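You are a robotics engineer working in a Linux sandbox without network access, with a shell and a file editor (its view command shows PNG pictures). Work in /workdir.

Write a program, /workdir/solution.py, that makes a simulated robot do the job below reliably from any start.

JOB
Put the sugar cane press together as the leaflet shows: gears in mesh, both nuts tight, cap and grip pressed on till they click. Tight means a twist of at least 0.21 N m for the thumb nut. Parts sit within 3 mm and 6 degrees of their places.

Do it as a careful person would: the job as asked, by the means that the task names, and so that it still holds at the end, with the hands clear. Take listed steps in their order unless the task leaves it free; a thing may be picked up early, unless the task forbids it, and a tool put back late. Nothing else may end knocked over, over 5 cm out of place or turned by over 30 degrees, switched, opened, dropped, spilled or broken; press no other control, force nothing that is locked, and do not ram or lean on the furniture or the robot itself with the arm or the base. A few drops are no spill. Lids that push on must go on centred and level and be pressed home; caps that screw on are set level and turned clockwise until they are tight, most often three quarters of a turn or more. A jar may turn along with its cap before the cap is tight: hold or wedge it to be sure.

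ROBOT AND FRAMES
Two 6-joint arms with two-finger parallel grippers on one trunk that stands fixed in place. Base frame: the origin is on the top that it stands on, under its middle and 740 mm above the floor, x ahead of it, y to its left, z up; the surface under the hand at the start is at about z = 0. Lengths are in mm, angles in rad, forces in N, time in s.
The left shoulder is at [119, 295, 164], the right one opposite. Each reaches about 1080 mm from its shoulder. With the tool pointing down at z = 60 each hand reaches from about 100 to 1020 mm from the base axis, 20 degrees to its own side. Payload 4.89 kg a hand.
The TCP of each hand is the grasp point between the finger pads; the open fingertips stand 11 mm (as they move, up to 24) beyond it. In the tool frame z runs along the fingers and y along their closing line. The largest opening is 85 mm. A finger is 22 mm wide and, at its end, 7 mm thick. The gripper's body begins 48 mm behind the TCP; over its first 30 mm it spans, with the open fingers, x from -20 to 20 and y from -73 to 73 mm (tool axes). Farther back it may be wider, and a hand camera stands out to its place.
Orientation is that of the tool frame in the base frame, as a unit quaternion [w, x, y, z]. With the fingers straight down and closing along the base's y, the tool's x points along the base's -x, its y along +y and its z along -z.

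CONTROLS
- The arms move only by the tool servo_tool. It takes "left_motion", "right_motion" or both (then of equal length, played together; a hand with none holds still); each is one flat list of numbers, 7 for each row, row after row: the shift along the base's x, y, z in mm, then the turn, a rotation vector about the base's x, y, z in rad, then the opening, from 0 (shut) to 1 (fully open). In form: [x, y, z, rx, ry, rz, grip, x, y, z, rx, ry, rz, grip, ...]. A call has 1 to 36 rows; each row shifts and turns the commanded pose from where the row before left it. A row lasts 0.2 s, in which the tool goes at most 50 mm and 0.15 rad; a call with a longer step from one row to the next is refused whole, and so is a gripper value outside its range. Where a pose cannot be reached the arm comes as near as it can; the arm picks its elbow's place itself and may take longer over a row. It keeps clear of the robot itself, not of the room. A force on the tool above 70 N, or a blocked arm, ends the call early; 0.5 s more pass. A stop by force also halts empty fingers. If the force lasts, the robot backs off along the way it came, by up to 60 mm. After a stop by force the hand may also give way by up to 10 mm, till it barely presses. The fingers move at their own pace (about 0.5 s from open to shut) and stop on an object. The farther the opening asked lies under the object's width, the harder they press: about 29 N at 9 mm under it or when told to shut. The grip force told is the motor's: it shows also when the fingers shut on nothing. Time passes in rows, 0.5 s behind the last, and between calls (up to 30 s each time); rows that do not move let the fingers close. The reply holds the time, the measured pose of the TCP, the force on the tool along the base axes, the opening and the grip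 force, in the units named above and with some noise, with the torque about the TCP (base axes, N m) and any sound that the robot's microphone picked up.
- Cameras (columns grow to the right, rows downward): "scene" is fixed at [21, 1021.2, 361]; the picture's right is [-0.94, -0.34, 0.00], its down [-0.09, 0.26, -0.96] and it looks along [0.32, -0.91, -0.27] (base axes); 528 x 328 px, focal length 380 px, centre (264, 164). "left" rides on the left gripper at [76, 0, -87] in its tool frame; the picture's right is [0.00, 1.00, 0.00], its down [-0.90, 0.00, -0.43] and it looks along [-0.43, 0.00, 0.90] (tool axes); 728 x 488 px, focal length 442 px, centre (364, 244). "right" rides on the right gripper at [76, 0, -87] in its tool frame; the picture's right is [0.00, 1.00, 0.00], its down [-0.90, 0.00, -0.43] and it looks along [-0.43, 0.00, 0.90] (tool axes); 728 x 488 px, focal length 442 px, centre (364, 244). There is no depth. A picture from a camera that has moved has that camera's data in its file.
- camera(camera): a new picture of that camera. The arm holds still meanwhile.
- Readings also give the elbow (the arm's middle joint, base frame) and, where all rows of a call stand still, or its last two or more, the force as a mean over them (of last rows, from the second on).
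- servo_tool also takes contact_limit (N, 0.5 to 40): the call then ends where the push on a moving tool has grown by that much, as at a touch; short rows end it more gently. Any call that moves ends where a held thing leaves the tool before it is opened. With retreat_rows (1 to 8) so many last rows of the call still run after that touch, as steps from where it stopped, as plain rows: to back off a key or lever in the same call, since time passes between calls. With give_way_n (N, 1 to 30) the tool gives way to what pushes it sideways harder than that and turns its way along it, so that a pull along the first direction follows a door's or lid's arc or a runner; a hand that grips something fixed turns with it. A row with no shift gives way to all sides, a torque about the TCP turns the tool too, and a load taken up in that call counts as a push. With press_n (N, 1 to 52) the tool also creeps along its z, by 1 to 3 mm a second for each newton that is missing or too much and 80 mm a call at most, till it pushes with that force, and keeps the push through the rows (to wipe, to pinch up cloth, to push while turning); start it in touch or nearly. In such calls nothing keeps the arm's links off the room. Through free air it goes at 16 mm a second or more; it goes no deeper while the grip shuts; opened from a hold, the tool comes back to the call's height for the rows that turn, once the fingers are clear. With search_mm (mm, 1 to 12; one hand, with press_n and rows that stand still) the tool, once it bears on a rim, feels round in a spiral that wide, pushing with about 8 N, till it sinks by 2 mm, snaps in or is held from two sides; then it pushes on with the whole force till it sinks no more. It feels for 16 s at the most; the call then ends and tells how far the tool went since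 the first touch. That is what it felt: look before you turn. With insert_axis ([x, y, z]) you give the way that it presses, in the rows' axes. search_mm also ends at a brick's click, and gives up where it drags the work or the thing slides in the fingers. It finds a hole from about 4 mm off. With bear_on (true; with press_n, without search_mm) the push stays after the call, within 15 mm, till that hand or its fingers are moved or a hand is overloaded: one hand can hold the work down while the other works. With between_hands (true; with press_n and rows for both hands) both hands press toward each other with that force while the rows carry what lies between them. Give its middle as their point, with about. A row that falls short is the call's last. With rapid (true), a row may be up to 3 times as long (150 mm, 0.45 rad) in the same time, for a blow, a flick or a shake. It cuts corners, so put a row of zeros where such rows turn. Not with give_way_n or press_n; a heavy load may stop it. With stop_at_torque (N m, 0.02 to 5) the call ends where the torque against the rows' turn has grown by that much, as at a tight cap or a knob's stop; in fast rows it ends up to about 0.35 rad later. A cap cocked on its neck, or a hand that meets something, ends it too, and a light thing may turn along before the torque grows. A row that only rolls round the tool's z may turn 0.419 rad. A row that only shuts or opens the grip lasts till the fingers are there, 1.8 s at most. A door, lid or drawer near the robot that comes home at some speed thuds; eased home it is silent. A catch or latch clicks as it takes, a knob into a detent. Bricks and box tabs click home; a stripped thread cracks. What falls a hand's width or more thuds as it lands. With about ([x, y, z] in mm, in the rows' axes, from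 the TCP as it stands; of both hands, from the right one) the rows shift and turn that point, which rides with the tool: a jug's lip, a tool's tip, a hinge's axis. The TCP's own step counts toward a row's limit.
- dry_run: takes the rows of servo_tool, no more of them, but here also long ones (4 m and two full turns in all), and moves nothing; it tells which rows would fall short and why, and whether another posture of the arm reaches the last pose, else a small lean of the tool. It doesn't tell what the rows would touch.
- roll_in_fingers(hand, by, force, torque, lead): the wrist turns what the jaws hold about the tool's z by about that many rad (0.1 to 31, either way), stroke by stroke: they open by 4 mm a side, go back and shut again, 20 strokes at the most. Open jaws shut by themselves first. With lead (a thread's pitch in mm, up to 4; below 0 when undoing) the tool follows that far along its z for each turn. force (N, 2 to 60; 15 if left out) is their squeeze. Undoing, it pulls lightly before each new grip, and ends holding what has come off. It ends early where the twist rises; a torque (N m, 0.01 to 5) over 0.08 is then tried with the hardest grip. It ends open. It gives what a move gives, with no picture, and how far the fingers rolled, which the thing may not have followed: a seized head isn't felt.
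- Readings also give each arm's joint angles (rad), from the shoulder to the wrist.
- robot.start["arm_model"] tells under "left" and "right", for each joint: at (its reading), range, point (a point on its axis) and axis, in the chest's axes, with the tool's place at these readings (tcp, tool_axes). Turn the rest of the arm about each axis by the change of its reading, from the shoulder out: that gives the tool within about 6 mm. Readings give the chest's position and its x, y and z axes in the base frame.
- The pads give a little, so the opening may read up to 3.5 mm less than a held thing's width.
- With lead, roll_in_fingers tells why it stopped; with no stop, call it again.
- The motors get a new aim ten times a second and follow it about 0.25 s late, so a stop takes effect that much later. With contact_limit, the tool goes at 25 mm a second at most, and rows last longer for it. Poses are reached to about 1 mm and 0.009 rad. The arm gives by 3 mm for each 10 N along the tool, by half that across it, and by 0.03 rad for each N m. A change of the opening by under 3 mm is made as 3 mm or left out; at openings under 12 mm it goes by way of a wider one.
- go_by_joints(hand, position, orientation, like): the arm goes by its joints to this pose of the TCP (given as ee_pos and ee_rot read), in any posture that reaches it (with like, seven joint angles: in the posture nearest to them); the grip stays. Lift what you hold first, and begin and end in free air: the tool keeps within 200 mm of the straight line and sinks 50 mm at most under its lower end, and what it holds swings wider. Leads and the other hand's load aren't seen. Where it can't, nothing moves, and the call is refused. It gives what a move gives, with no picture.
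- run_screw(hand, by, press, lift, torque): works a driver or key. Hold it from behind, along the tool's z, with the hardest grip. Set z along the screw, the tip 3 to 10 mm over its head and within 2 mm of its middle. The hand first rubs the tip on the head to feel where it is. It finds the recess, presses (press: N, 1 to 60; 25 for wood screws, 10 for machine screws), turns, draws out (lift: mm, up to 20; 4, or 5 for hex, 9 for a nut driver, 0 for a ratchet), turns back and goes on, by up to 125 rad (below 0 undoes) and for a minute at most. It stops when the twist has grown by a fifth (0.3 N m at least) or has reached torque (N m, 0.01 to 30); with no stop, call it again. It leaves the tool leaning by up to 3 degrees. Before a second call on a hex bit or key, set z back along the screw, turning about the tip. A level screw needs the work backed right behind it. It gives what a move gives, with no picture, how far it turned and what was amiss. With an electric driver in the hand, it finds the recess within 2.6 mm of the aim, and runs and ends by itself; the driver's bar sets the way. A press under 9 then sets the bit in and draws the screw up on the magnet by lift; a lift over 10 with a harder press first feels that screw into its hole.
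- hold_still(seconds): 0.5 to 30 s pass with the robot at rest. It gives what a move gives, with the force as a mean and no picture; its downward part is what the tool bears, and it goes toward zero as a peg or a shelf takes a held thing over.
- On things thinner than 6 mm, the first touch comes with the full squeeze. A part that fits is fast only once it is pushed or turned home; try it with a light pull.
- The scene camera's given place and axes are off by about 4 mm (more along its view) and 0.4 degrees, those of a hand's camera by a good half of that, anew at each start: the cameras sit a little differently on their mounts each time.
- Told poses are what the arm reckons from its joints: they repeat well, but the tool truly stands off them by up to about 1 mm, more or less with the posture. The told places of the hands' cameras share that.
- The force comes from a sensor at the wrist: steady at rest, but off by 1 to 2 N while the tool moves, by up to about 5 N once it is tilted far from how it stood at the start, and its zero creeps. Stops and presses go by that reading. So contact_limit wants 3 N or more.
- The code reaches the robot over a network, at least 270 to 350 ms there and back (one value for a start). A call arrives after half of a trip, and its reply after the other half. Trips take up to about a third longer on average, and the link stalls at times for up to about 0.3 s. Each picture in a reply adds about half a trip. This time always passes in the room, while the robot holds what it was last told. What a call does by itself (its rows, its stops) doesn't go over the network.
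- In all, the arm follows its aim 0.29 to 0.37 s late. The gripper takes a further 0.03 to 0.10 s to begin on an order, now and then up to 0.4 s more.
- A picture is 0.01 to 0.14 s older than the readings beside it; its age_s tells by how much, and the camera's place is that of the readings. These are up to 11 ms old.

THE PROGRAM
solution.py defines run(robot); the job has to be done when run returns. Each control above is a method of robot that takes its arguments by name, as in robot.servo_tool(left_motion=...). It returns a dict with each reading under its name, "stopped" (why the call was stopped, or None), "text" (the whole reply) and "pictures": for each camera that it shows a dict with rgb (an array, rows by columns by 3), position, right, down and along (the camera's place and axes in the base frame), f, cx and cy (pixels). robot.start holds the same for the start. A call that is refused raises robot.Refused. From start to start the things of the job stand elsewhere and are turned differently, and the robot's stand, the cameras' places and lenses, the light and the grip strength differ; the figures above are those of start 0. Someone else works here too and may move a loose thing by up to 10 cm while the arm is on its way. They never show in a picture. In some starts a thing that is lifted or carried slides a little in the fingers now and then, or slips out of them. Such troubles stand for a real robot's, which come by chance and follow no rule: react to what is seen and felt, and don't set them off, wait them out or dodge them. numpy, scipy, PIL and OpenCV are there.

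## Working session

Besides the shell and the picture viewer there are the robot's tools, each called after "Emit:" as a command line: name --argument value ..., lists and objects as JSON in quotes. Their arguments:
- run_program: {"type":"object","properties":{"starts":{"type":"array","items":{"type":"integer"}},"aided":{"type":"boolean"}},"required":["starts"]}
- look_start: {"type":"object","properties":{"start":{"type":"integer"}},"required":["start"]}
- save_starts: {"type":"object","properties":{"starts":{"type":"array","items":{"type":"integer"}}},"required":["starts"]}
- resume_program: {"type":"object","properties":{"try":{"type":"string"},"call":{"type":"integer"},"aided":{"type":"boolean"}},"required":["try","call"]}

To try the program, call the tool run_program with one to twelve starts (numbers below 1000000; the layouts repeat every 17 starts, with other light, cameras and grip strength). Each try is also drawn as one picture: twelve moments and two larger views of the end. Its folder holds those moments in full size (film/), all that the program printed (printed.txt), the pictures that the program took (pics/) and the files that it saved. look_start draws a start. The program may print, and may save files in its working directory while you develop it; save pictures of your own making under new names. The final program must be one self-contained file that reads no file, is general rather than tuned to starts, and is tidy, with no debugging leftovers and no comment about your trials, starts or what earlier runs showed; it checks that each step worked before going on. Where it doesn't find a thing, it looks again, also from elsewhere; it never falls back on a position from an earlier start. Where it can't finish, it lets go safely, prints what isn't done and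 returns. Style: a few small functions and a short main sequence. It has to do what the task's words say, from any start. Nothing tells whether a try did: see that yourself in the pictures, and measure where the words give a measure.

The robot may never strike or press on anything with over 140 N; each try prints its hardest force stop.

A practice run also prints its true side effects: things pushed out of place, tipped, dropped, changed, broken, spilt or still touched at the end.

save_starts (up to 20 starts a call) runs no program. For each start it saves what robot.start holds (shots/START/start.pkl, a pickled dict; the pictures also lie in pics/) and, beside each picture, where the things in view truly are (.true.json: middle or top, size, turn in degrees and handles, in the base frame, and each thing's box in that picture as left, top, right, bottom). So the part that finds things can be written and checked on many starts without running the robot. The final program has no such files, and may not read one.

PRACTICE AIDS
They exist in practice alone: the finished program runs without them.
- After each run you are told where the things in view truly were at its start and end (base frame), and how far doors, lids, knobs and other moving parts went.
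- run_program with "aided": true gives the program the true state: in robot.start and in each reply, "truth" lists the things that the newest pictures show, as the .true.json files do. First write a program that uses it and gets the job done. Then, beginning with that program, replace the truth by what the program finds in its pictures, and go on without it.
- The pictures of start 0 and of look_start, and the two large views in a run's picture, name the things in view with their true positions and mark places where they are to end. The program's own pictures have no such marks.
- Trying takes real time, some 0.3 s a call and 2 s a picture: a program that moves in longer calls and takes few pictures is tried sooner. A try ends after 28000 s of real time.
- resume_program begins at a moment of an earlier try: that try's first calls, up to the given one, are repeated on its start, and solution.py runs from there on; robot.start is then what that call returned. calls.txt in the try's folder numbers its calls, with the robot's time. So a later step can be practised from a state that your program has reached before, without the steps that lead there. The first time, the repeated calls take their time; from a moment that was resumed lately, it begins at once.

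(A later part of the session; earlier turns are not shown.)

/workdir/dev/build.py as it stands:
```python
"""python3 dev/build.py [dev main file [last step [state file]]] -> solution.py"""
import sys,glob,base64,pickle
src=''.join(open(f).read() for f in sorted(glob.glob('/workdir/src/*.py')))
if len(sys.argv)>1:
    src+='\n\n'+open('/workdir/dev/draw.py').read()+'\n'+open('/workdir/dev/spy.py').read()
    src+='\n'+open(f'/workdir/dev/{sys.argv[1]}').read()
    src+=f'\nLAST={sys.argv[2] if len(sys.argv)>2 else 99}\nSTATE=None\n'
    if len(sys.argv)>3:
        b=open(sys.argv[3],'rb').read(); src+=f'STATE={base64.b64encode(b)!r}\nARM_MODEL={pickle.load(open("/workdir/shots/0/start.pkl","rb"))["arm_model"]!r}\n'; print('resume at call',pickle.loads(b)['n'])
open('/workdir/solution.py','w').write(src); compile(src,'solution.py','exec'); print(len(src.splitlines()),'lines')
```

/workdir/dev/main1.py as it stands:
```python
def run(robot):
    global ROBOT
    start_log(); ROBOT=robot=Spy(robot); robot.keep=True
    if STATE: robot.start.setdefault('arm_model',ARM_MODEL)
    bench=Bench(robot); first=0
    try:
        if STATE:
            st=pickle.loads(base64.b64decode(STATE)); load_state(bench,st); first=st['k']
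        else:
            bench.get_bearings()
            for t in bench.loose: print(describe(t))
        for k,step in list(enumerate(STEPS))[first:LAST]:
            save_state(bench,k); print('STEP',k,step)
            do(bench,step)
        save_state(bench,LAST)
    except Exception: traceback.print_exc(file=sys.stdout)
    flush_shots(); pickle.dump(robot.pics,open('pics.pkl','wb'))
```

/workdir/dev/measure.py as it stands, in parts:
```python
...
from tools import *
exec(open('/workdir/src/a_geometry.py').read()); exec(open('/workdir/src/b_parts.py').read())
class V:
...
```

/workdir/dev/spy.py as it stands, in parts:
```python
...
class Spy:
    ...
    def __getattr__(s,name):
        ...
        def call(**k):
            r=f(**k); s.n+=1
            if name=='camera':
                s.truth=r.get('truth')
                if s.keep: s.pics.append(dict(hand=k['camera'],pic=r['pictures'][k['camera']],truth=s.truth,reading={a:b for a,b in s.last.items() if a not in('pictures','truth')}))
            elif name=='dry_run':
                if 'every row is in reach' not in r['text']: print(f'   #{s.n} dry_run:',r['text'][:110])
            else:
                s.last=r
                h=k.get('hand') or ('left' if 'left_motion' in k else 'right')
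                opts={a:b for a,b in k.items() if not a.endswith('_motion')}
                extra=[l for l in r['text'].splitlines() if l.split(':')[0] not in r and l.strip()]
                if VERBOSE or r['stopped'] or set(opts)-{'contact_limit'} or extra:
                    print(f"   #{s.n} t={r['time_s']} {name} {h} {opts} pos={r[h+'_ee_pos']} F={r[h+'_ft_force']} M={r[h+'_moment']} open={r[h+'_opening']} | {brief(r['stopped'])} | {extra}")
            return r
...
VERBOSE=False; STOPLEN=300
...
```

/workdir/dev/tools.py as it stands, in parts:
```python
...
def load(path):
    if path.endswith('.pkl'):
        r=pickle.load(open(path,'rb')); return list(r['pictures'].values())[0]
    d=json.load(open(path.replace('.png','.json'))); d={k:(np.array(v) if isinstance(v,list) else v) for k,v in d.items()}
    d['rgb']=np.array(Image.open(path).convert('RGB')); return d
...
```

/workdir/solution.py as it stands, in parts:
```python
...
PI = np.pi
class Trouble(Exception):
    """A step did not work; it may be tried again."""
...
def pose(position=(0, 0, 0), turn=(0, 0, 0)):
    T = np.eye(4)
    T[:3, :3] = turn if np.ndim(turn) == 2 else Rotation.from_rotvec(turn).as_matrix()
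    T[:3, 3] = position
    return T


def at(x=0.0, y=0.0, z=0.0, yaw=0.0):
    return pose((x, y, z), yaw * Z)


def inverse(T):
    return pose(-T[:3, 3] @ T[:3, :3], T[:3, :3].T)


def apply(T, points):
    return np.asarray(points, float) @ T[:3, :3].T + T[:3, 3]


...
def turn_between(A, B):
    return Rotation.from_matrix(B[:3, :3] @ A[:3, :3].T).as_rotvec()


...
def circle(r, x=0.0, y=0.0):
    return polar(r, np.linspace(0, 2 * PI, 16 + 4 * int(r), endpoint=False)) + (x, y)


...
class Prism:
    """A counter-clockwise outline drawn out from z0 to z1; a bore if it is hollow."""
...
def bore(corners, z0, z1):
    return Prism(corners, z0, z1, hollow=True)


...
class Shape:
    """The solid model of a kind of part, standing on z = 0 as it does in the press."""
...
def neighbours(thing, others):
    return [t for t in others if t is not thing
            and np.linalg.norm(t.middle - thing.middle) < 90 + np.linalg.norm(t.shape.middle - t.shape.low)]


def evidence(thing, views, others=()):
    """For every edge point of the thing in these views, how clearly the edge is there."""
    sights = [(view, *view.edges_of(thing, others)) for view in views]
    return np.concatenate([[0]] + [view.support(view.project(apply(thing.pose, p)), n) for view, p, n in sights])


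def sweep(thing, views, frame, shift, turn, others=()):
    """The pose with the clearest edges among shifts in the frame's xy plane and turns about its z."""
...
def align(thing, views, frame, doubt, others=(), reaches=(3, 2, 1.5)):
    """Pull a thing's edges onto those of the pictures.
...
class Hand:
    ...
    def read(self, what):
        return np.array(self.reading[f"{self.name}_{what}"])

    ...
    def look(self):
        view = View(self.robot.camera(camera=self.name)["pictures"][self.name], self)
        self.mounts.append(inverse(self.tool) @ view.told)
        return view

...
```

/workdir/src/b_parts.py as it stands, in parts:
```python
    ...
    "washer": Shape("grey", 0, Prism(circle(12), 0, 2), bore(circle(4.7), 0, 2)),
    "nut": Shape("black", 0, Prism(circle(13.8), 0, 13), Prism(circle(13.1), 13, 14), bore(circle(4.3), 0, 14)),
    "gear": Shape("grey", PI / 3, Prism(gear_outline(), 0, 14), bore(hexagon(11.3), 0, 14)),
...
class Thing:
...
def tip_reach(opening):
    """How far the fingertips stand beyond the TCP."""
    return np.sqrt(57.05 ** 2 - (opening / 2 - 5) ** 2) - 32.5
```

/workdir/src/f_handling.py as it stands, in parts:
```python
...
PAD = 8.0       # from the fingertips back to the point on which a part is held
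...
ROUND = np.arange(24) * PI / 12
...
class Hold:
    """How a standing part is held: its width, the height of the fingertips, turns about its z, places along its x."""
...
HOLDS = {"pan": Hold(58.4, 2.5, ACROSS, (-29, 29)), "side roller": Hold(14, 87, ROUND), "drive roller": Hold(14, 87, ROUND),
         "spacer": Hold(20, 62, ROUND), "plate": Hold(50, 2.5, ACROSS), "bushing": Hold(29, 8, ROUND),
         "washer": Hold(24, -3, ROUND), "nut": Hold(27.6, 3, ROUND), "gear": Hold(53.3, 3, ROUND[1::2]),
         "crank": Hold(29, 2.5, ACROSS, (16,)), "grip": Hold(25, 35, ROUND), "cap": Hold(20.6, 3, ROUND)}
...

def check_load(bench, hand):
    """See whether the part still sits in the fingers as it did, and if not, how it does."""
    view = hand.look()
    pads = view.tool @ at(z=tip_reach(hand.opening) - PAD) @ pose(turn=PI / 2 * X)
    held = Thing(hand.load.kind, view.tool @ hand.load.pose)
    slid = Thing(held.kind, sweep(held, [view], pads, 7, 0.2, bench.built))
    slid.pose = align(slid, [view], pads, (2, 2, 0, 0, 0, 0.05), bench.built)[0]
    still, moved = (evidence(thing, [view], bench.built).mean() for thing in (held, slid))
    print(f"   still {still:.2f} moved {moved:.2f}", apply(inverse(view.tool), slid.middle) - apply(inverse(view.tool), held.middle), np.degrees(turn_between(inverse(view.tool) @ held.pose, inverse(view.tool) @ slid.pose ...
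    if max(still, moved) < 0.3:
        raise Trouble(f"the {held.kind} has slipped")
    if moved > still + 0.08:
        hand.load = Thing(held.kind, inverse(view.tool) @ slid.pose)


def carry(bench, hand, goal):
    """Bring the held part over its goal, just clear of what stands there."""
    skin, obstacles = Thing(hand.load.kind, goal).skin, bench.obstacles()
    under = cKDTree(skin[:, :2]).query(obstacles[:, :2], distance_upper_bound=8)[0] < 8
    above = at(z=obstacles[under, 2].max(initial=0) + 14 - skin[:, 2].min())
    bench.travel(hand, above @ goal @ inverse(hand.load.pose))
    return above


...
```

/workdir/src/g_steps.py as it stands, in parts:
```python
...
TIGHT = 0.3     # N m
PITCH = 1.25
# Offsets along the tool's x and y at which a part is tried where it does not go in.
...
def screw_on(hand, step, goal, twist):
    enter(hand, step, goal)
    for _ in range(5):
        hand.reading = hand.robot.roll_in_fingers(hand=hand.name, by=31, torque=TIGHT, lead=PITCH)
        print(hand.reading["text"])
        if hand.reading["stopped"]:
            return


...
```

```bash
cd /workdir; cat runs/016_start1/log.txt | grep -v "^  #.* plan " | cut -c1-200 | tail -n +24
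```

```text
STEP 0 Step(kind='pan', x=0, z=30, entry=45, fit=<function slide_on at 0x7ff64e03f740>, lead_in=3.0, drop=0.0, yaw=0.0, mate='')
  #64 locate[pick] pan mid [ 371.09 -336.05    7.85] yaw 1.4 tilt 0.0 moved [-0.9  -0.79  0.6 ] clear 0.62 true [372.0, -337.0, 8.0] yaw 2.0 tilt 0
  #70 align[check_load] pan mid [362.43 -51.15  64.35] yaw -90.4 tilt 1.0 true [363.0, -51.0, 65.0] yaw -90.0 tilt 0
   still 0.56 moved 0.67 [-1.75  0.    1.2 ] [ 0.   -1.15  0.  ]
   #72 t=196.8 servo_tool right {'contact_limit': 4} pos=[379.5, -77.8, 64.1] F=[-0.2, -1.0, -0.3] M=[0.04, 0.03, 0.04] open=58.1 | touch | []
   entered (0, 0) 5.308809588074169
   #75 t=202.1 servo_tool right {'contact_limit': 4} pos=[379.8, -77.7, 65.8] F=[0.6, -2.0, -1.8] M=[0.02, 0.01, 0.02] open=58.1 | touch | []
   entered (1, 0) 3.6269811905252993
   entered (-1, 0) 7.690637985623027
   #82 t=215.0 servo_tool right {'contact_limit': 7} pos=[379.4, -78.4, 51.7] F=[0.0, -0.6, 1.0] M=[0.06, 0.06, 0.01] open=58.1 | touch | []
   above seat [ 0.04 -1.16 -0.36]
  #85 locate[install] pan mid [362.14 -49.78  37.05] yaw -90.8 tilt 0.0 moved [-0.95 -0.47 -0.38] clear 0.79 true [363.0, -50.0, 38.0] yaw -90.0 tilt 0
== state 1 at call 85 t=219.1
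STEP 1 Step(kind='side roller', x=-48, z=32, entry=45, fit=<function slide_on at 0x7ff64e03f740>, lead_in=3.0, drop=0.0, yaw=0.0, mate='')
  #93 locate[pick] side roller mid [407.71 461.24  56.73] yaw 9.2 tilt 0.0 moved [ 0.04  0.13 -1.27] clear 0.42 true [407.0, 462.0, 58.0] yaw 68.0 tilt 0
  #102 align[check_load] side roller mid [380.17  -1.92 118.01] yaw -75.0 tilt 1.6 true [380.0, -1.0, 118.0] yaw -7.0 tilt 1
   still 0.42 moved 0.44 [-0.6   0.   -1.09] [ 0.   -1.66 -0.  ]
   entered (0, 0) 7.699129431166227
   #108 t=273.0 servo_tool left {'contact_limit': 7} pos=[379.9, -2.9, 142.5] F=[-0.5, 0.1, -2.1] M=[-0.07, -0.12, 0.01] open=14.0 | touch | []
   above seat [-0.04 -0.31 -0.2 ]
  #111 locate[install] side roller mid [380.28  -2.46  88.71] yaw -66.2 tilt 0.0 moved [ 0.28  0.25 -0.32] clear 0.46 true [380.0, -2.0, 90.0] yaw -7.0 tilt 0
== state 2 at call 111 t=277.8
STEP 2 Step(kind='drive roller', x=0, z=32, entry=45, fit=<function slide_on at 0x7ff64e03f740>, lead_in=3.0, drop=0.0, yaw=0.0, mate='')
  #119 locate[pick] drive roller mid [ 540.86 -190.91   67.03] yaw 26.9 tilt 0.0 moved [-1.31 -0.61  0.03] clear 0.44 true [541.0, -191.0, 67.0] yaw 145.0 tilt 0
  #124 align[check_load] drive roller mid [379.87 -48.59 196.11] yaw 44.6 tilt 0.7 true [380.0, -50.0, 196.0] yaw -171.0 tilt 0
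   still 0.39 moved 0.46 [-1.25  0.   -0.06] [ 0.   -1.09  0.  ]
   entered (0, 0) 8.445129775143272
   #128 t=322.7 servo_tool right {'contact_limit': 7} pos=[379.6, -49.7, 143.8] F=[0.8, -0.1, -2.5] M=[0.03, 0.11, 0.01] open=13.5 | touch | []
   above seat [-0.19 -0.36 -0.14]
  #131 locate[install] drive roller mid [380.05 -49.15  99.68] yaw 55.9 tilt 0.0 moved [0.55 0.26 0.5 ] clear 0.50 true [380.0, -50.0, 99.0] yaw -171.0 tilt 0
== state 3 at call 131 t=328.3
STEP 3 Step(kind='side roller', x=48, z=32, entry=45, fit=<function slide_on at 0x7ff64e03f740>, lead_in=3.0, drop=0.0, yaw=0.0, mate='')
  #139 locate[pick] side roller mid [578.4  260.17  56.68] yaw 26.1 tilt 0.0 moved [ 0.05 -0.22 -1.32] clear 0.44 true [578.0, 261.0, 58.0] yaw 145.0 tilt 0
  #144 align[check_load] side roller mid [380.51 -97.99 188.95] yaw -89.9 tilt 1.5 true [380.0, -98.0, 189.0] yaw 55.0 tilt 1
   still 0.44 moved 0.50 [-0.37  0.   -1.13] [-0.   -1.61  0.  ]
   entered (0, 0) 7.650313321633604
   #149 t=375.3 servo_tool left {'contact_limit': 7} pos=[379.9, -98.7, 143.0] F=[-0.5, 0.1, -2.4] M=[-0.09, -0.12, 0.02] open=14.0 | touch | []
   above seat [ 0.4   0.36 -0.25]
  #152 locate[install] side roller mid [380.36 -97.8   89.33] yaw -79.6 tilt 0.0 moved [0.48 0.91 0.3 ] clear 0.65 true [380.0, -98.0, 90.0] yaw 55.0 tilt 0
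== state 4 at call 152 t=380.1
STEP 4 Step(kind='spacer', x=-118.0, z=30, entry=144.5, fit=<function slide_on at 0x7ff64e03f740>, lead_in=3.0, drop=0.0, yaw=0.0, mate='')
  #159 locate[pick] spacer mid [413.58 268.4   51.2 ] yaw 0.0 tilt 0.0 moved [ 0.11 -0.28 -1.3 ] clear 0.59 true [413.0, 269.0, 52.0] yaw -87.0 tilt 0
  #169 align[check_load] spacer mid [380.36  67.1  201.9 ] yaw 30.2 tilt 0.4 true [380.0, 68.0, 204.0] yaw -57.0 tilt 0
   still 0.57 moved 0.62 [-0.77 -0.    0.58] [ 0.    0.03 -0.  ]
   entered (0, 0) 7.8323193735260475
   #175 t=434.2 servo_tool left {'contact_limit': 7} pos=[380.6, 66.8, 115.3] F=[-0.2, 0.2, 1.2] M=[-0.03, -0.04, 0.02] open=20.0 | touch | []
   above seat [-0.01 -0.54 -0.03]
  #178 locate[install] spacer mid [379.46  67.22  74.  ] yaw 29.9 tilt 0.0 moved [-0.62 -0.07  0.47] clear 0.67 true [380.0, 67.0, 74.0] yaw -57.0 tilt 0
== state 5 at call 178 t=439.1
STEP 5 Step(kind='spacer', x=118.0, z=30, entry=144.5, fit=<function slide_on at 0x7ff64e03f740>, lead_in=3.0, drop=0.0, yaw=0.0, mate='')
  #185 locate[pick] spacer mid [416.79 208.44  51.41] yaw 0.0 tilt 0.0 moved [ 0.09 -0.55 -1.09] clear 0.59 true [416.0, 209.0, 52.0] yaw -87.0 tilt 0
  #190 align[check_load] spacer mid [ 379.61 -168.35  200.24] yaw -30.2 tilt 0.2 true [380.0, -168.0, 201.0] yaw -117.0 tilt 0
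   still 0.38 moved 0.66 [ 0.8  -0.    1.08] [-0.    0.07  0.  ]
   entered (0, 0) 8.002727864428692
   #198 t=490.8 servo_tool left {'contact_limit': 7} pos=[380.3, -169.3, 116.9] F=[-0.2, 0.6, 1.4] M=[-0.12, -0.04, 0.02] open=18.9 | touch | []
   above seat [ 0.38 -0.24  0.2 ]
  #201 locate[install] spacer mid [ 379.9  -168.13   73.87] yaw -30.1 tilt 0.0 moved [0.1  0.58 0.34] clear 0.58 true [380.0, -168.0, 74.0] yaw -117.0 tilt 0
== state 6 at call 201 t=495.5
STEP 6 Step(kind='plate', x=0, z=119, entry=144.5, fit=<function slide_on at 0x7ff64e03f740>, lead_in=3.0, drop=0.0, yaw=0.0, mate='')
  #209 locate[pick] plate mid [ 548.82 -393.61    6.51] yaw 97.8 tilt 0.0 moved [-0.36  0.06  1.51] clear 0.69 true [550.0, -395.0, 5.0] yaw -82.0 tilt 0
  #214 align[check_load] plate mid [379.72 -47.81 183.03] yaw -90.4 tilt 0.9 true [380.0, -49.0, 183.0] yaw 90.0 tilt 0
   still 0.55 moved 0.61 [-0.9   0.    1.56] [ 0.   -0.86  0.  ]
   #220 t=542.0 servo_tool right {'contact_limit': 4} pos=[379.9, -49.7, 167.3] F=[0.6, -1.0, -3.1] M=[0.07, 0.06, 0.02] open=50.0 | touch | []
   entered (0, 0) 3.5734382003942358
   entered (1, 0) 7.770616671589551
   #228 t=557.0 servo_tool right {'contact_limit': 7} pos=[380.0, -50.7, 144.1] F=[0.3, 0.1, -2.0] M=[-0.08, 0.07, 0.0] open=50.0 | touch | []
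   above seat [ 0.54 -1.17  1.23]
  #231 locate[install] plate mid [380.5  -49.48 123.77] yaw -90.5 tilt 0.0 moved [ 1.01 -0.07 -0.41] clear 0.73 true [380.0, -50.0, 124.0] yaw 90.0 tilt 0
== state 7 at call 231 t=560.9
STEP 7 Step(kind='bushing', x=-48.0, z=119, entry=132, fit=<function slide_on at 0x7ff64e03f740>, lead_in=3.0, drop=2, yaw=0.0, mate='')
  #238 locate[pick] bushing mid [ 454.77 -251.95    7.91] yaw 0.0 tilt 0.0 moved [0.99 0.84 0.91] clear 0.72 true [455.0, -253.0, 7.0] yaw 133.0 tilt 0
  #243 align[check_load] bushing mid [380.1    0.22 167.87] yaw 89.7 tilt 0.8 true [380.0, -1.0, 168.0] yaw -137.0 tilt 0
   still 0.68 moved 0.69 [-0.29 -0.    0.34] [ 0.   -0.79  0.  ]
   entered (0, 0) 7.172425565149325
   #248 t=599.9 servo_tool right {'contact_limit': 7} pos=[380.1, -1.4, 152.0] F=[0.0, -0.5, 1.4] M=[0.0, 0.03, 0.0] open=28.1 | touch | []
   above seat [0.35 0.17 1.23]
  #251 locate[install] bushing mid [380.48  -0.9  127.26] yaw 89.7 tilt 0.0 moved [0.7  0.51 1.08] clear 0.80 true [380.0, -2.0, 126.0] yaw -137.0 tilt 0
== state 8 at call 251 t=603.7
STEP 8 Step(kind='bushing', x=0.0, z=119, entry=132, fit=<function slide_on at 0x7ff64e03f740>, lead_in=3.0, drop=2, yaw=0.0, mate='')
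  #258 locate[pick] bushing mid [ 362.98 -251.01    8.16] yaw 0.0 tilt 0.0 moved [1.08 0.66 1.16] clear 0.75 true [363.0, -252.0, 7.0] yaw -85.0 tilt 0
  #265 align[check_load] bushing mid [379.53 -48.82 185.25] yaw -15.3 tilt 0.7 true [379.0, -50.0, 186.0] yaw -101.0 tilt 0
   still 0.54 moved 0.62 [-0.73 -0.    1.91] [-0.   -0.87  0.  ]
   entered (0, 0) 8.232816661260586
   #274 t=647.3 servo_tool right {'contact_limit': 7} pos=[380.2, -49.5, 152.1] F=[1.1, -0.2, 1.4] M=[0.08, 0.05, -0.01] open=28.4 | touch | []
   above seat [ 0.93  0.07 -0.13]
  #277 locate[install] bushing mid [379.84 -49.64 126.69] yaw -15.3 tilt 0.0 moved [ 0.35 -0.23  0.51] clear 0.73 true [380.0, -50.0, 126.0] yaw -102.0 tilt 0
== state 9 at call 277 t=651.1
STEP 9 Step(kind='bushing', x=48.0, z=119, entry=132, fit=<function slide_on at 0x7ff64e03f740>, lead_in=3.0, drop=2, yaw=0.0, mate='')
  plan: none ['bushing mid [ 154.74 -337.32    7.  ] yaw 0.0 tilt 0.0']
   #278 dry_run: right hand would fall short: row 5, 6, 7, 8, 9, 10 (row 5: the arm would meet the robot's body; short by 8.0 m
   #279 dry_run: right hand would fall short: row 5, 6, 7, 8, 9, 10 (row 5: the arm would meet the robot's body; short by 8.0 m
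   #280 dry_run: right hand would fall short: row 6, 7, 8, 9, 10 (row 6: the arm would meet the robot's body; short by 55.0 mm 
   #281 dry_run: right hand would fall short: row 5, 6, 7, 8, 9, 10 (row 5: the arm would meet the robot's body; short by 8.0 m
   #282 dry_run: right hand would fall short: row 5, 6, 7, 8, 9, 10 (row 5: the arm would meet the robot's body; short by 8.0 m
   #283 dry_run: right hand would fall short: row 5, 6, 7, 8, 9, 10 (row 5: the arm would meet the robot's body; short by 8.0 m
   #284 dry_run: right hand would fall short: row 6, 7, 8, 9, 10 (row 6: the arm would meet the robot's body; short by 55.0 mm 
   #285 dry_run: right hand would fall short: row 6, 7, 8, 9, 10 (row 6: the arm would meet the robot's body; short by 55.0 mm 
   #286 dry_run: right hand would fall short: row 6, 7, 8, 9 (row 6: the arm would meet the robot's body; short by 55.0 mm and 
   #287 dry_run: right hand would fall short: row 6, 7, 8, 9, 10 (row 6: the arm would meet the robot's body; short by 55.0 mm 
   #288 dry_run: right hand would fall short: row 5, 6, 7, 8, 9, 10, 21, 22, 23 (row 5: the arm would meet the robot's body; sh
   #289 dry_run: right hand would fall short: row 5, 6, 7, 8, 9, 10, 21, 22, 23 (row 5: the arm would meet the robot's body; sh
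   #292 dry_run: right hand would fall short: row 18 (row 18: the arm would meet the robot's body; short by 10.0 mm and 0.0 rad
   #293 dry_run: right hand would fall short: row 19 (row 19: the arm would meet the robot's body; short by 10.0 mm and 0.0 rad
   #294 dry_run: right hand would fall short: row 15 (row 15: the arm would meet the robot's body; short by 10.0 mm and 0.0 rad
   #295 dry_run: right hand would fall short: row 16 (row 16: the arm would meet the robot's body; short by 10.0 mm and 0.0 rad
  #300 locate[pick] bushing mid [ 155.93 -337.13    7.81] yaw 0.0 tilt 0.0 moved [1.2  0.19 0.81] clear 0.81 true [155.0, -338.0, 7.0] yaw -147.0 tilt 0
  #305 align[check_load] bushing mid [ 544.78 -399.38   19.76] yaw -30.1 tilt 0.9 true [544.0, -400.0, 20.0] yaw -177.0 tilt 0
   still 0.63 moved 0.79 [ 0.06 -0.    1.23] [-0.   -0.76  0.  ]
   #307 t=700.4 servo_tool right {'contact_limit': 4} pos=[557.3, -399.9, 27.2] F=[-0.3, 0.7, 2.9] M=[-0.04, -0.17, 0.01] open=28.9 | touch | []
  #316 locate[pick] bushing mid [ 544.6  -399.84    8.02] yaw -30.0 tilt 0.0 moved [-0.4   0.16  1.02] clear 0.72 true [545.0, -400.0, 7.0] yaw -177.0 tilt 0
  #321 align[check_load] bushing mid [379.31 -96.75 166.82] yaw 74.4 tilt 0.8 true [379.0, -98.0, 167.0] yaw -73.0 tilt 1
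   still 0.65 moved 0.66 [-0.62  0.    0.49] [-0.   -0.86  0.  ]
   entered (0, 0) 7.461181844775297
   #328 t=746.0 servo_tool right {'contact_limit': 7} pos=[379.5, -97.6, 152.5] F=[-0.2, -0.3, 1.1] M=[0.03, -0.01, 0.0] open=28.4 | touch | []
   above seat [0.45 0.08 0.54]
  #331 locate[install] bushing mid [380.09 -96.9  126.98] yaw 74.7 tilt 0.0 moved [0.88 0.5  0.8 ] clear 0.79 true [380.0, -98.0, 126.0] yaw -73.0 tilt 0
== state 10 at call 331 t=749.9
STEP 10 Step(kind='washer', x=-118.0, z=129, entry=144.5, fit=<function slide_on at 0x7ff64e03f740>, lead_in=3.0, drop=3, yaw=0.0, mate='')
  #339 locate[pick] washer mid [408.2  378.4   16.59] yaw 0.0 tilt 0.0 moved [ 0.28  0.01 -1.41] clear 0.69 true [407.0, 379.0, 18.0] yaw -87.0 tilt 0
  #348 align[check_load] washer mid [381.2   66.95 157.19] yaw 0.1 tilt 1.7 true [380.0, 68.0, 160.0] yaw -89.0 tilt 1
   still 0.57 moved 0.63 [-1.48  0.    1.58] [ 0.   -1.76  0.  ]
   entered (0, 0) 7.938208689211166
   #351 t=794.4 servo_tool left {'contact_limit': 7} pos=[380.8, 66.8, 153.2] F=[-0.5, 0.8, 1.3] M=[-0.1, -0.02, -0.01] open=23.5 | touch | []
   above seat [ 0.45 -0.32  4.66]
  #354 locate[install] washer mid [380.17  67.51 130.07] yaw -0.1 tilt 0.0 moved [0.09 0.22 1.04] clear 0.78 true [381.0, 68.0, 130.0] yaw -90.0 tilt 0
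== state 11 at call 354 t=798.3
STEP 11 Step(kind='washer', x=118.0, z=129, entry=144.5, fit=<function slide_on at 0x7ff64e03f740>, lead_in=3.0, drop=3, yaw=0.0, mate='')
  #361 locate[pick] washer mid [407.12 324.67  17.21] yaw 0.0 tilt 0.0 moved [-3.3  -3.89 -0.79] clear 0.16 true [387.0, 329.0, 18.0] yaw -103.0 tilt 0
washer: the washer is not where it was
holder mid [500.57 269.44  10.  ] yaw 89.9 tilt 0.0
rack mid [382.01 295.14   8.5 ] yaw -104.0 tilt 0.0
crank mid [ 200.83 -196.11   20.  ] yaw 29.4 tilt 0.0
gear mid [197.46 337.8    7.  ] yaw -5.4 tilt 0.0
gear mid [510.23 -77.     7.  ] yaw -7.4 tilt 0.0
gear mid [230.67 174.6    7.  ] yaw -17.3 tilt 0.0
washer mid [387.58 329.01  18.  ] yaw 0.0 tilt 0.0
grip mid [ 358.16 -479.6    12.47] yaw 176.9 tilt 90.0
cap mid [464.36  28.59   8.  ] yaw 0.0 tilt 0.0
nut mid [471.72  75.89   7.  ] yaw 0.0 tilt 0.0
nut mid [ 455.69 -168.52    7.  ] yaw 0.0 tilt 0.0
  #404 locate[pick] washer mid [388.19 329.1   16.73] yaw 0.0 tilt 0.0 moved [ 0.61  0.09 -1.27] clear 0.75 true [387.0, 329.0, 18.0] yaw -103.0 tilt 0
  #409 align[check_load] washer mid [ 380.65 -169.1   156.86] yaw -45.2 tilt 1.5 true [380.0, -168.0, 159.0] yaw -149.0 tilt 0
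   still 0.59 moved 0.61 [-0.92  0.    1.24] [ 0.   -1.63  0.  ]
   entered (0, 0) 8.595144991877817
   #412 t=934.7 servo_tool left {'contact_limit': 7} pos=[380.4, -169.3, 153.3] F=[-0.6, 0.1, 1.1] M=[-0.06, -0.11, 0.01] open=23.2 | touch | []
   above seat [ 0.42 -0.41  3.41]
  #415 locate[install] washer mid [ 379.78 -168.27  130.13] yaw -45.1 tilt 0.0 moved [-0.02  0.44  1.1 ] clear 0.75 true [380.0, -168.0, 130.0] yaw -152.0 tilt 0
== state 12 at call 415 t=938.5
STEP 12 Step(kind='nut', x=-118.0, z=131, entry=144.5, fit=<function screw_on at 0x7ff64e03f7e0>, lead_in=-9, drop=0.0, yaw=0.0, mate='')
  #422 locate[pick] nut mid [472.39  75.85   6.12] yaw 0.0 tilt 0.0 moved [ 0.67 -0.03 -0.88] clear 0.62 true [472.0, 76.0, 7.0] yaw 131.0 tilt 0
  #428 align[check_load] nut mid [380.62  67.79 165.89] yaw 104.7 tilt 1.1 true [381.0, 68.0, 165.0] yaw -125.0 tilt 0
   still 0.43 moved 0.60 [-0.22 -0.   -1.01] [0.   1.13 0.  ]
   #434 t=980.2 servo_tool left {'contact_limit': 4} pos=[379.2, 67.8, 168.6] F=[0.0, 0.6, -0.6] M=[-0.06, 0.03, 0.0] open=28.1 | touch | []
   entered (0, 0) 3.196608333020265
   #435 t=1045.1 roll_in_fingers left {'hand': 'left', 'by': 31, 'torque': 0.3, 'lead': 1.25} pos=[379.9, 67.4, 164.4] F=[0.0, 0.3, 0.1] M=[-0.1, -0.01, 0.0] open=41.6 |  | []
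time_s: 1045.1
left_ee_pos: [379.9, 67.4, 164.4]
left_ee_rot: [0.006, 1.0, 0.004, 0.001]
left_ft_force: [0.0, 0.3, 0.1]
left_mean force: [-0.34, 0.56, 0.23]
left_moment: [-0.1, -0.01, 0.0]
left_opening: 41.6
left_grip_force: 0.1
left_joint angles: [0.543, 0.017, 0.0, 2.039, 2.065, 1.56, -2.59]
left_elbow: [63.1, 410.0, 589.1]
right_ee_pos: [519.6, -429.7, 429.4]
right_ee_rot: [0.002, 0.0, 1.0, -0.002]
right_ft_force: [0.1, 0.1, 0.4]
right_mean force: [0.14, 0.19, 0.47]
right_moment: [-0.02, 0.03, -0.01]
right_opening: 85.3
right_grip_force: 0.0
right_joint angles: [-0.316, -0.103, 0.0, 1.457, 1.36, 1.573, -0.316]
right_elbow: [20.0, -400.0, 587.1]
chest position: [-0.0, -0.0, 164.0]
chest axes: [[1.0, 0.0, 0.0], [0.0, 1.0, 0.0], [0.0, 0.0, 1.0]]
fingers rolled: 18.326
strokes: 7
   #436 t=1107.9 roll_in_fingers left {'hand': 'left', 'by': 31, 'torque': 0.3, 'lead': 1.25} pos=[379.6, 67.2, 161.5] F=[0.3, 0.5, 0.3] M=[-0.14, 0.04, 0.0] open=41.3 |  | []
time_s: 1107.9
left_ee_pos: [379.6, 67.2, 161.5]
left_ee_rot: [-0.003, 1.0, 0.006, 0.0]
left_ft_force: [0.3, 0.5, 0.3]
left_mean force: [0.04, 0.51, 0.21]
left_moment: [-0.14, 0.04, 0.0]
left_opening: 41.3
left_grip_force: 0.1
left_joint angles: [0.552, 0.03, 0.0, 2.033, 2.058, 1.576, -2.578]
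left_elbow: [67.1, 408.2, 589.1]
right_ee_pos: [519.6, -429.7, 429.4]
right_ee_rot: [0.002, 0.0, 1.0, -0.002]
right_ft_force: [0.6, 0.1, 0.3]
right_mean force: [0.37, 0.07, 0.52]
right_moment: [-0.02, 0.1, -0.01]
right_opening: 85.3
right_grip_force: 0.2
right_joint angles: [-0.316, -0.103, 0.0, 1.457, 1.36, 1.573, -0.316]
right_elbow: [20.0, -400.0, 587.1]
chest position: [-0.0, -0.0, 164.0]
chest axes: [[1.0, 0.0, 0.0], [0.0, 1.0, 0.0], [0.0, 0.0, 1.0]]
fingers rolled: 15.708
strokes: 6
   #437 t=1152.8 roll_in_fingers left {'hand': 'left', 'by': 31, 'torque': 0.3, 'lead': 1.25} pos=[379.8, 67.3, 160.0] F=[0.0, -0.3, -0.2] M=[0.0, -0.02, -0.01] open=41.6 | the twist at the wrist rose
time_s: 1152.8
left_ee_pos: [379.8, 67.3, 160.0]
left_ee_rot: [0.001, 0.146, 0.989, 0.001]
left_ft_force: [0.0, -0.3, -0.2]
left_mean force: [-0.1, -0.02, -0.28]
left_moment: [0.0, -0.02, -0.01]
left_opening: 41.6
left_grip_force: 0.0
left_joint angles: [0.55, 0.028, 0.0, 2.04, 2.07, 1.574, 0.257]
left_elbow: [67.1, 408.2, 589.1]
right_ee_pos: [519.6, -429.7, 429.4]
right_ee_rot: [0.002, 0.0, 1.0, -0.002]
right_ft_force: [0.5, 0.1, 0.4]
right_mean force: [0.26, 0.07, 0.35]
right_moment: [-0.01, 0.07, 0.0]
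right_opening: 85.3
right_grip_force: 0.1
right_joint angles: [-0.316, -0.103, 0.0, 1.457, 1.36, 1.573, -0.316]
right_elbow: [20.0, -400.0, 587.1]
chest position: [-0.0, -0.0, 164.0]
chest axes: [[1.0, 0.0, 0.0], [0.0, 1.0, 0.0], [0.0, 0.0, 1.0]]
fingers rolled: 6.301
strokes: 5
stopped: the twist at the wrist rose to the torque asked for
  #440 locate[install] nut mid [379.35  67.47 137.88] yaw 104.9 tilt 0.0 moved [-0.73  0.18  0.85] clear 0.61 true [380.0, 68.0, 138.0] yaw 57.0 tilt 0
== state 13 at call 440 t=1156.9
STEP 13 Step(kind='nut', x=118.0, z=131, entry=144.5, fit=<function screw_on at 0x7ff64e03f7e0>, lead_in=-9, drop=0.0, yaw=0.0, mate='')
  plan: none ['nut mid [ 455.69 -168.52    7.  ] yaw 0.0 tilt 0.0']
  #448 locate[pick] nut mid [ 456.82 -169.12    7.76] yaw 0.0 tilt 0.0 moved [ 1.14 -0.59  0.76] clear 0.61 true [456.0, -169.0, 7.0] yaw 174.0 tilt 0
  #453 align[check_load] nut mid [ 546.84 -400.21   16.13] yaw -150.1 tilt 0.3 true [545.0, -401.0, 17.0] yaw 27.0 tilt 3
   still 0.29 moved 0.54 [ 0.63 -0.    5.4 ] [ 0.   -0.35  0.  ]
   #455 t=1210.7 servo_tool right {'contact_limit': 4} pos=[535.9, -397.8, 33.7] F=[0.2, -0.5, 1.1] M=[0.07, 0.03, 0.05] open=27.3 | touch | []
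  #464 locate[pick] nut mid [ 543.23 -400.11    7.96] yaw -150.0 tilt 0.0 moved [-1.77 -0.11  0.96] clear 0.67 true [543.0, -401.0, 7.0] yaw 27.0 tilt 0
  #470 align[check_load] nut mid [ 383.96 -166.84  158.36] yaw -120.2 tilt 4.5 true [379.0, -169.0, 164.0] yaw 57.0 tilt 1
   still 0.54 moved 0.55 [-5.5   0.    6.66] [ 0.   -4.58 -0.  ]
   #477 t=1252.8 servo_tool right {'contact_limit': 4} pos=[379.7, -167.7, 166.1] F=[0.6, 0.4, 1.0] M=[-0.11, 0.03, -0.01] open=27.3 | touch | []
   entered (0, 0) 7.62304593963097
   #478 t=1319.1 roll_in_fingers right {'hand': 'right', 'by': 31, 'torque': 0.3, 'lead': 1.25} pos=[380.0, -167.6, 162.2] F=[0.6, 0.1, 0.2] M=[-0.02, 0.08, 0.0] open=41.3 |  | []
time_s: 1319.1
left_ee_pos: [519.9, 430.1, 429.9]
left_ee_rot: [0.001, -0.001, 1.0, -0.003]
left_ft_force: [-0.4, -0.1, 0.3]
left_mean force: [-0.25, -0.02, 0.41]
left_moment: [-0.04, -0.09, 0.0]
left_opening: 57.5
left_grip_force: 0.1
left_joint angles: [-0.319, -0.101, 0.0, 1.454, 1.351, 1.566, -0.318]
left_elbow: [21.0, 400.2, 587.1]
right_ee_pos: [380.0, -167.6, 162.2]
right_ee_rot: [-0.002, 0.925, 0.381, -0.003]
right_ft_force: [0.6, 0.1, 0.2]
right_mean force: [0.48, 0.14, 0.31]
right_moment: [-0.02, 0.08, 0.0]
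right_opening: 41.3
right_grip_force: 0.1
right_joint angles: [0.33, -0.148, 0.0, 2.196, 2.042, 1.567, 2.69]
right_elbow: [-1.9, -434.0, 584.2]
chest position: [-0.0, -0.0, 164.0]
chest axes: [[1.0, 0.0, 0.0], [0.0, 1.0, 0.0], [0.0, 0.0, 1.0]]
fingers rolled: 18.326
strokes: 7
   #479 t=1382.3 roll_in_fingers right {'hand': 'right', 'by': 31, 'torque': 0.3, 'lead': 1.25} pos=[380.0, -167.8, 159.1] F=[0.3, 0.3, 0.6] M=[-0.06, 0.05, 0.0] open=41.3 |  | []
time_s: 1382.3
left_ee_pos: [519.9, 430.1, 429.9]
left_ee_rot: [0.001, -0.001, 1.0, -0.003]
left_ft_force: [-0.3, 0.0, 0.2]
left_mean force: [-0.22, 0.03, 0.34]
left_moment: [-0.04, -0.06, 0.0]
left_opening: 57.5
left_grip_force: 0.1
left_joint angles: [-0.319, -0.101, 0.0, 1.454, 1.351, 1.566, -0.318]
left_elbow: [21.0, 400.2, 587.1]
right_ee_pos: [380.0, -167.8, 159.1]
right_ee_rot: [-0.003, 0.923, 0.384, -0.003]
right_ft_force: [0.3, 0.3, 0.6]
right_mean force: [0.43, 0.28, 0.52]
right_moment: [-0.06, 0.05, 0.0]
right_opening: 41.3
right_grip_force: 0.1
right_joint angles: [0.33, -0.143, 0.0, 2.201, 2.051, 1.567, 2.686]
right_elbow: [-0.1, -433.0, 584.9]
chest position: [-0.0, -0.0, 164.0]
chest axes: [[1.0, 0.0, 0.0], [0.0, 1.0, 0.0], [0.0, 0.0, 1.0]]
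fingers rolled: 15.708
strokes: 6
   #480 t=1418.0 roll_in_fingers right {'hand': 'right', 'by': 31, 'torque': 0.3, 'lead': 1.25} pos=[379.8, -167.5, 158.0] F=[0.7, 0.4, 0.9] M=[-0.05, 0.1, 0.0] open=41.6 | the twist at the wrist rose
time_s: 1418.0
left_ee_pos: [519.9, 430.1, 429.9]
left_ee_rot: [0.001, -0.001, 1.0, -0.003]
left_ft_force: [-0.3, 0.1, 0.4]
left_mean force: [-0.24, 0.04, 0.37]
left_moment: [-0.07, -0.09, 0.01]
left_opening: 57.5
left_grip_force: 0.1
left_joint angles: [-0.319, -0.101, 0.0, 1.454, 1.351, 1.566, -0.318]
left_elbow: [21.0, 400.2, 587.1]
right_ee_pos: [379.8, -167.5, 158.0]
right_ee_rot: [-0.007, -0.388, 0.921, -0.002]
right_ft_force: [0.7, 0.4, 0.9]
right_mean force: [0.68, 0.47, 0.77]
right_moment: [-0.05, 0.1, 0.0]
right_opening: 41.6
right_grip_force: 0.1
right_joint angles: [0.335, -0.136, 0.0, 2.196, 2.046, 1.574, -0.463]
right_elbow: [3.1, -432.0, 585.0]
chest position: [-0.0, -0.0, 164.0]
chest axes: [[1.0, 0.0, 0.0], [0.0, 1.0, 0.0], [0.0, 0.0, 1.0]]
fingers rolled: 3.927
strokes: 4
stopped: the twist at the wrist rose to the torque asked for
  #483 locate[install] nut mid [ 379.71 -168.04  139.16] yaw -120.3 tilt 0.0 moved [ 0.92 -0.64  0.98] clear 0.60 true [380.0, -168.0, 138.0] yaw 30.0 tilt 0
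== state 14 at call 483 t=1422.0
```

View /workdir/runs/016_start1/shots1.png

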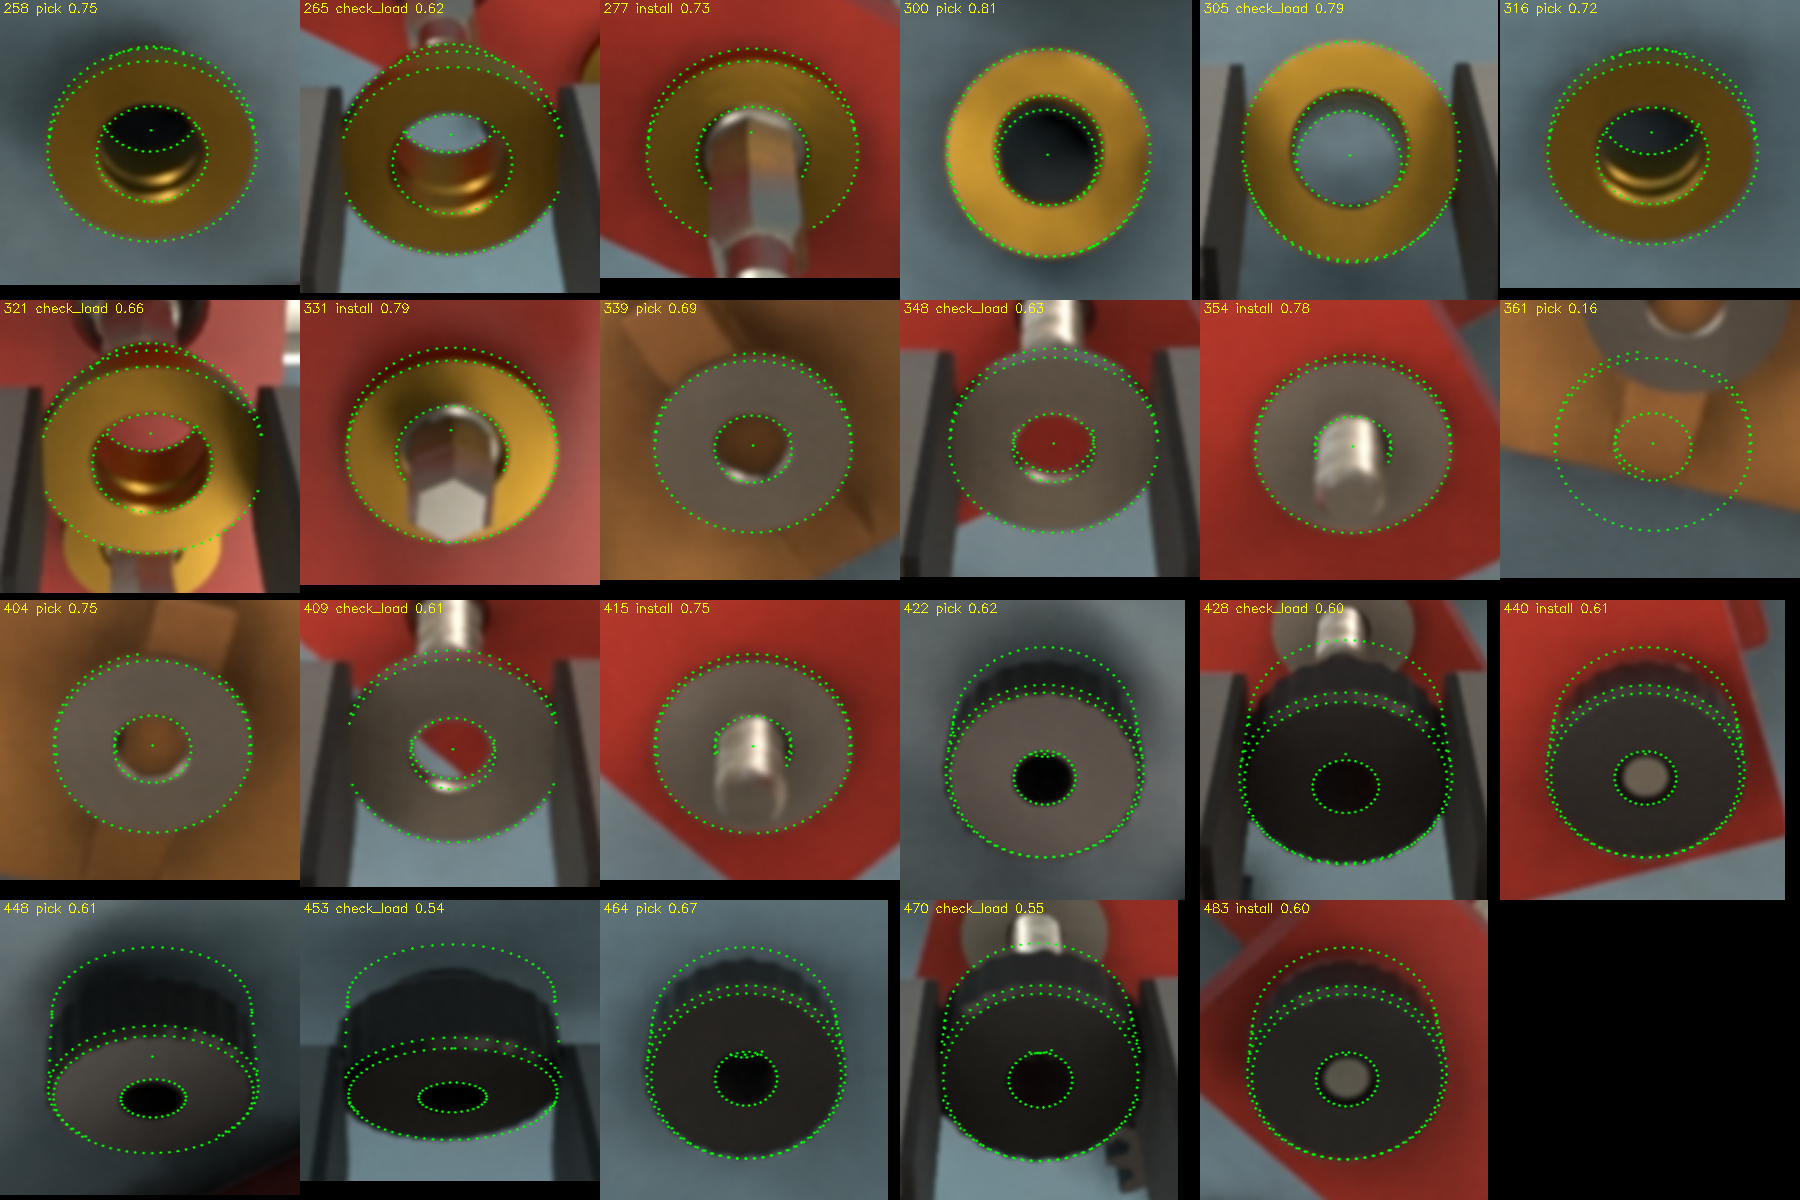

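```bash
cd /workdir && grep " plan " runs/016_start1/log.txt | tail -3 | cut -c1-250; python3 - <<'E'
import collections
L=[l.split() for l in open('/workdir/runs/016_start1/calls.txt')]
t=0; d=collections.Counter(); n=collections.Counter()
for l in L:
    try: tt=float(l[1])
    except: continue
    d[l[3]]+=tt-t; n[l[3]]+=1; t=tt
print(d,n)
E
sed -n 1,70p runs/016_start1/calls.txt | awk '{printf "%s:%s:%s ", $1,$2,substr($4,1,3)}'
```

```text
  #416 plan left nut mid [471.72  75.89   7.  ] yaw 0.0 tilt 0.0 from [536.59  -0.7   26.87  -0.    -0.     1.91] room [16.88 12.92 32.08] to [380.08  67.29 156.9 ] [ 0.   -0.   -0.02] room [ 15.46  30.   116.39]
  #442 plan right nut mid [ 455.69 -168.52    7.  ] yaw 0.0 tilt 0.0 from [512.57   0.32  28.64  -0.35   0.35  -2.37] room [ 8.84 30.   71.27] to [ 537.34 -397.95   28.64] [ 0.48 -0.13  0.03] room [ 30.    30.   127.89]
  #458 plan right nut mid [ 545. -400.    7.] yaw -150.0 tilt 0.0 from [485.41   0.04  26.87   0.    -0.     0.02] room [ 30.  30. 138.] to [ 378.79 -167.41  158.05] [0.   0.   0.08] room [ 15.72  30.   117.53]
Counter({'servo_tool': 975.7000000000005, 'roll_in_fingers': 337.79999999999995, 'dry_run': 71.10000000000008, 'camera': 37.79999999999957}) Counter({'servo_tool': 323, 'camera': 104, 'dry_run': 50, 'roll_in_fingers': 6})
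1:1.5:ser 2:3.2:ser 3:5.6:ser 4:8.8:ser 5:10.3:ser 6:12.5:ser 7:12.9:cam 8:15.6:ser 9:16.1:cam 10:19.7:ser 11:20.1:cam 12:23.1:ser 13:23.5:cam 14:27.4:ser 15:27.8:cam 16:30.4:ser 17:30.8:cam 18:33.5:ser 19:33.8:cam 20:37.1:ser 21:37.4:cam 22:39.9:ser 23:41.4:ser 24:43.6:ser 25:44.0:cam 26:46.6:ser 27:47.0:cam 28:50.9:ser 29:51.2:cam 30:54.3:ser 31:54.6:cam 32:58.3:ser 33:58.7:cam 34:61.4:ser 35:61.7:cam 36:64.4:ser 37:64.7:cam 38:68.0:ser 39:68.3:cam 40:84.2:ser 41:84.6:cam 42:91.5:ser 43:91.9:cam 44:96.5:ser 45:96.9:cam 46:99.2:ser 47:99.5:cam 48:105.5:ser 49:111.0:ser 50:111.5:cam 51:118.3:ser 52:118.7:cam 53:123.1:ser 54:123.4:cam 55:125.7:ser 56:126.0:cam 57:161.3:ser 58:162.7:dry 59:164.4:ser 60:165.0:dry 61:170.7:ser 62:171.1:cam 63:175.3:ser 64:175.7:cam 65:178.4:ser 66:180.9:ser 67:182.4:ser 68:184.7:ser 69:191.1:ser 70:191.4:cam 
```

```bash
cd /workdir && stat -c '%y %n' runs/012_start*/calls.txt runs/012_start*/solution.py runs/011_start*/calls.txt runs/012_start*/survey.pkl| cut -c12-19,36- | sort | head -50
python3 - <<'E'
p='/workdir/src/b_parts.py'; s=open(p).read()
s=s.replace('''    "nut": Shape("black", 0, Prism(circle(13.8), 0, 13), Prism(circle(13.1), 13, 14), bore(circle(4.3), 0, 14)),''','''    "nut": Shape("black", 0, Prism(circle(7), 0, 4), Prism(circle(13.8), 3.5, 13), Prism(circle(13.1), 13, 14),
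                 bore(circle(4.3), 0, 14)),''')
open(p,'w').write(s)
p='/workdir/src/f_handling.py'; s=open(p).read()
a=s.index('def check_load('); b=s.index('def carry(')
s=s[:a]+'''def check_load(bench, hand):
    """See how the part sits in the fingers now: most likely as it did or a little lower, else anyhow between the pads."""
    view, others = hand.look(), neighbours(hand.held, bench.built)
    kind, expected = hand.load.kind, view.tool @ hand.load.pose
    pads = view.tool @ at(z=tip_reach(hand.opening) - PAD) @ pose(turn=PI / 2 * X)

    def clearness(T):
        return evidence(Thing(kind, T), [view], others).mean()

    sunk = max((at(z=-depth) @ expected for depth in np.arange(-2, 10, 0.4)), key=clearness)
    shifted = Thing(kind, sweep(Thing(kind, sunk), [view], pads, 5, 0.25, others))
    shifted = align(shifted, [view], pads, (2, 2, 0, 0, 0, 0.05), others)[0]
    print(f"   still {clearness(expected):.2f} sunk {clearness(sunk):.2f} by {expected[2, 3] - sunk[2, 3]:.1f} shifted {clearness(shifted):.2f}", apply(inverse(view.tool), Thing(kind, shifted).middle) - hand.load.middle, np.degrees(turn_between(hand.load.pose, inverse(view.tool) @ shifted)))
    seen = shifted if clearness(shifted) > clearness(sunk) + 0.1 else sunk
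    if clearness(seen) < 0.3:
        raise Trouble(f"the {kind} has slipped")
    hand.load = Thing(kind, inverse(view.tool) @ seen)


'''+s[b:]
s=s.replace('"bushing": Hold(29, 8, ROUND)','"bushing": Hold(29, 4, ROUND)').replace('"washer": Hold(24, -3, ROUND)','"washer": Hold(24, -6, ROUND)')
open(p,'w').write(s)
p='/workdir/src/g_steps.py'; s=open(p).read()
s=s.replace("drop=2)","drop=6)").replace("drop=3)","drop=6)").replace("PITCH = 1.25","PITCH = 2.0").replace('''        print(hand.reading["text"])\n''','')
open(p,'w').write(s)
p='/workdir/dev/main1.py'; s=open(p).read()
s=s.replace("print('STEP',k,step)","print('STEP',k,step.kind,step.x)")
open(p,'w').write(s)
p='/workdir/dev/spy.py'; s=open(p).read()
s=s.replace("""if VERBOSE or r['stopped'] or set(opts)-{'contact_limit'} or extra:""","""extra+=[f'{a}={r[a]}' for a in r if 'sound' in a or a in('fingers rolled',)]
                if VERBOSE or r['stopped'] or set(opts)-{'contact_limit'} or extra:""")
open(p,'w').write(s)
E
python3 dev/build.py main1.py 20 runs/016_start1/state14.pkl
```

```text
00:00:00 runs/011_start0/calls.txt
00:00:00 runs/011_start1/calls.txt
00:00:00 runs/011_start2/calls.txt
00:00:00 runs/011_start3/calls.txt
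00:00:00 runs/011_start4/calls.txt
00:00:00 runs/011_start5/calls.txt
00:00:00 runs/012_start10/calls.txt
00:00:00 runs/012_start11/calls.txt
00:00:00 runs/012_start12/calls.txt
00:00:00 runs/012_start13/calls.txt
00:00:00 runs/012_start14/calls.txt
00:00:00 runs/012_start15/calls.txt
00:00:00 runs/012_start16/calls.txt
00:00:00 runs/012_start6/calls.txt
00:00:00 runs/012_start7/calls.txt
00:00:00 runs/012_start8/calls.txt
00:00:00 runs/012_start9/calls.txt
23:56:53 runs/012_start11/solution.py
23:56:53 runs/012_start8/solution.py
23:56:54 runs/012_start10/solution.py
23:56:54 runs/012_start9/solution.py
23:57:22 runs/012_start6/solution.py
23:57:23 runs/012_start13/solution.py
23:57:24 runs/012_start14/solution.py
23:57:26 runs/012_start15/solution.py
23:57:47 runs/012_start12/solution.py
23:57:50 runs/012_start7/solution.py
23:57:51 runs/012_start16/solution.py
23:58:19 runs/012_start9/survey.pkl
23:58:26 runs/012_start10/survey.pkl
23:58:26 runs/012_start11/survey.pkl
23:58:27 runs/012_start8/survey.pkl
23:58:45 runs/012_start13/survey.pkl
23:58:52 runs/012_start6/survey.pkl
23:58:53 runs/012_start15/survey.pkl
23:58:54 runs/012_start14/survey.pkl
23:59:12 runs/012_start7/survey.pkl
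resume at call 483
1282 lines
```

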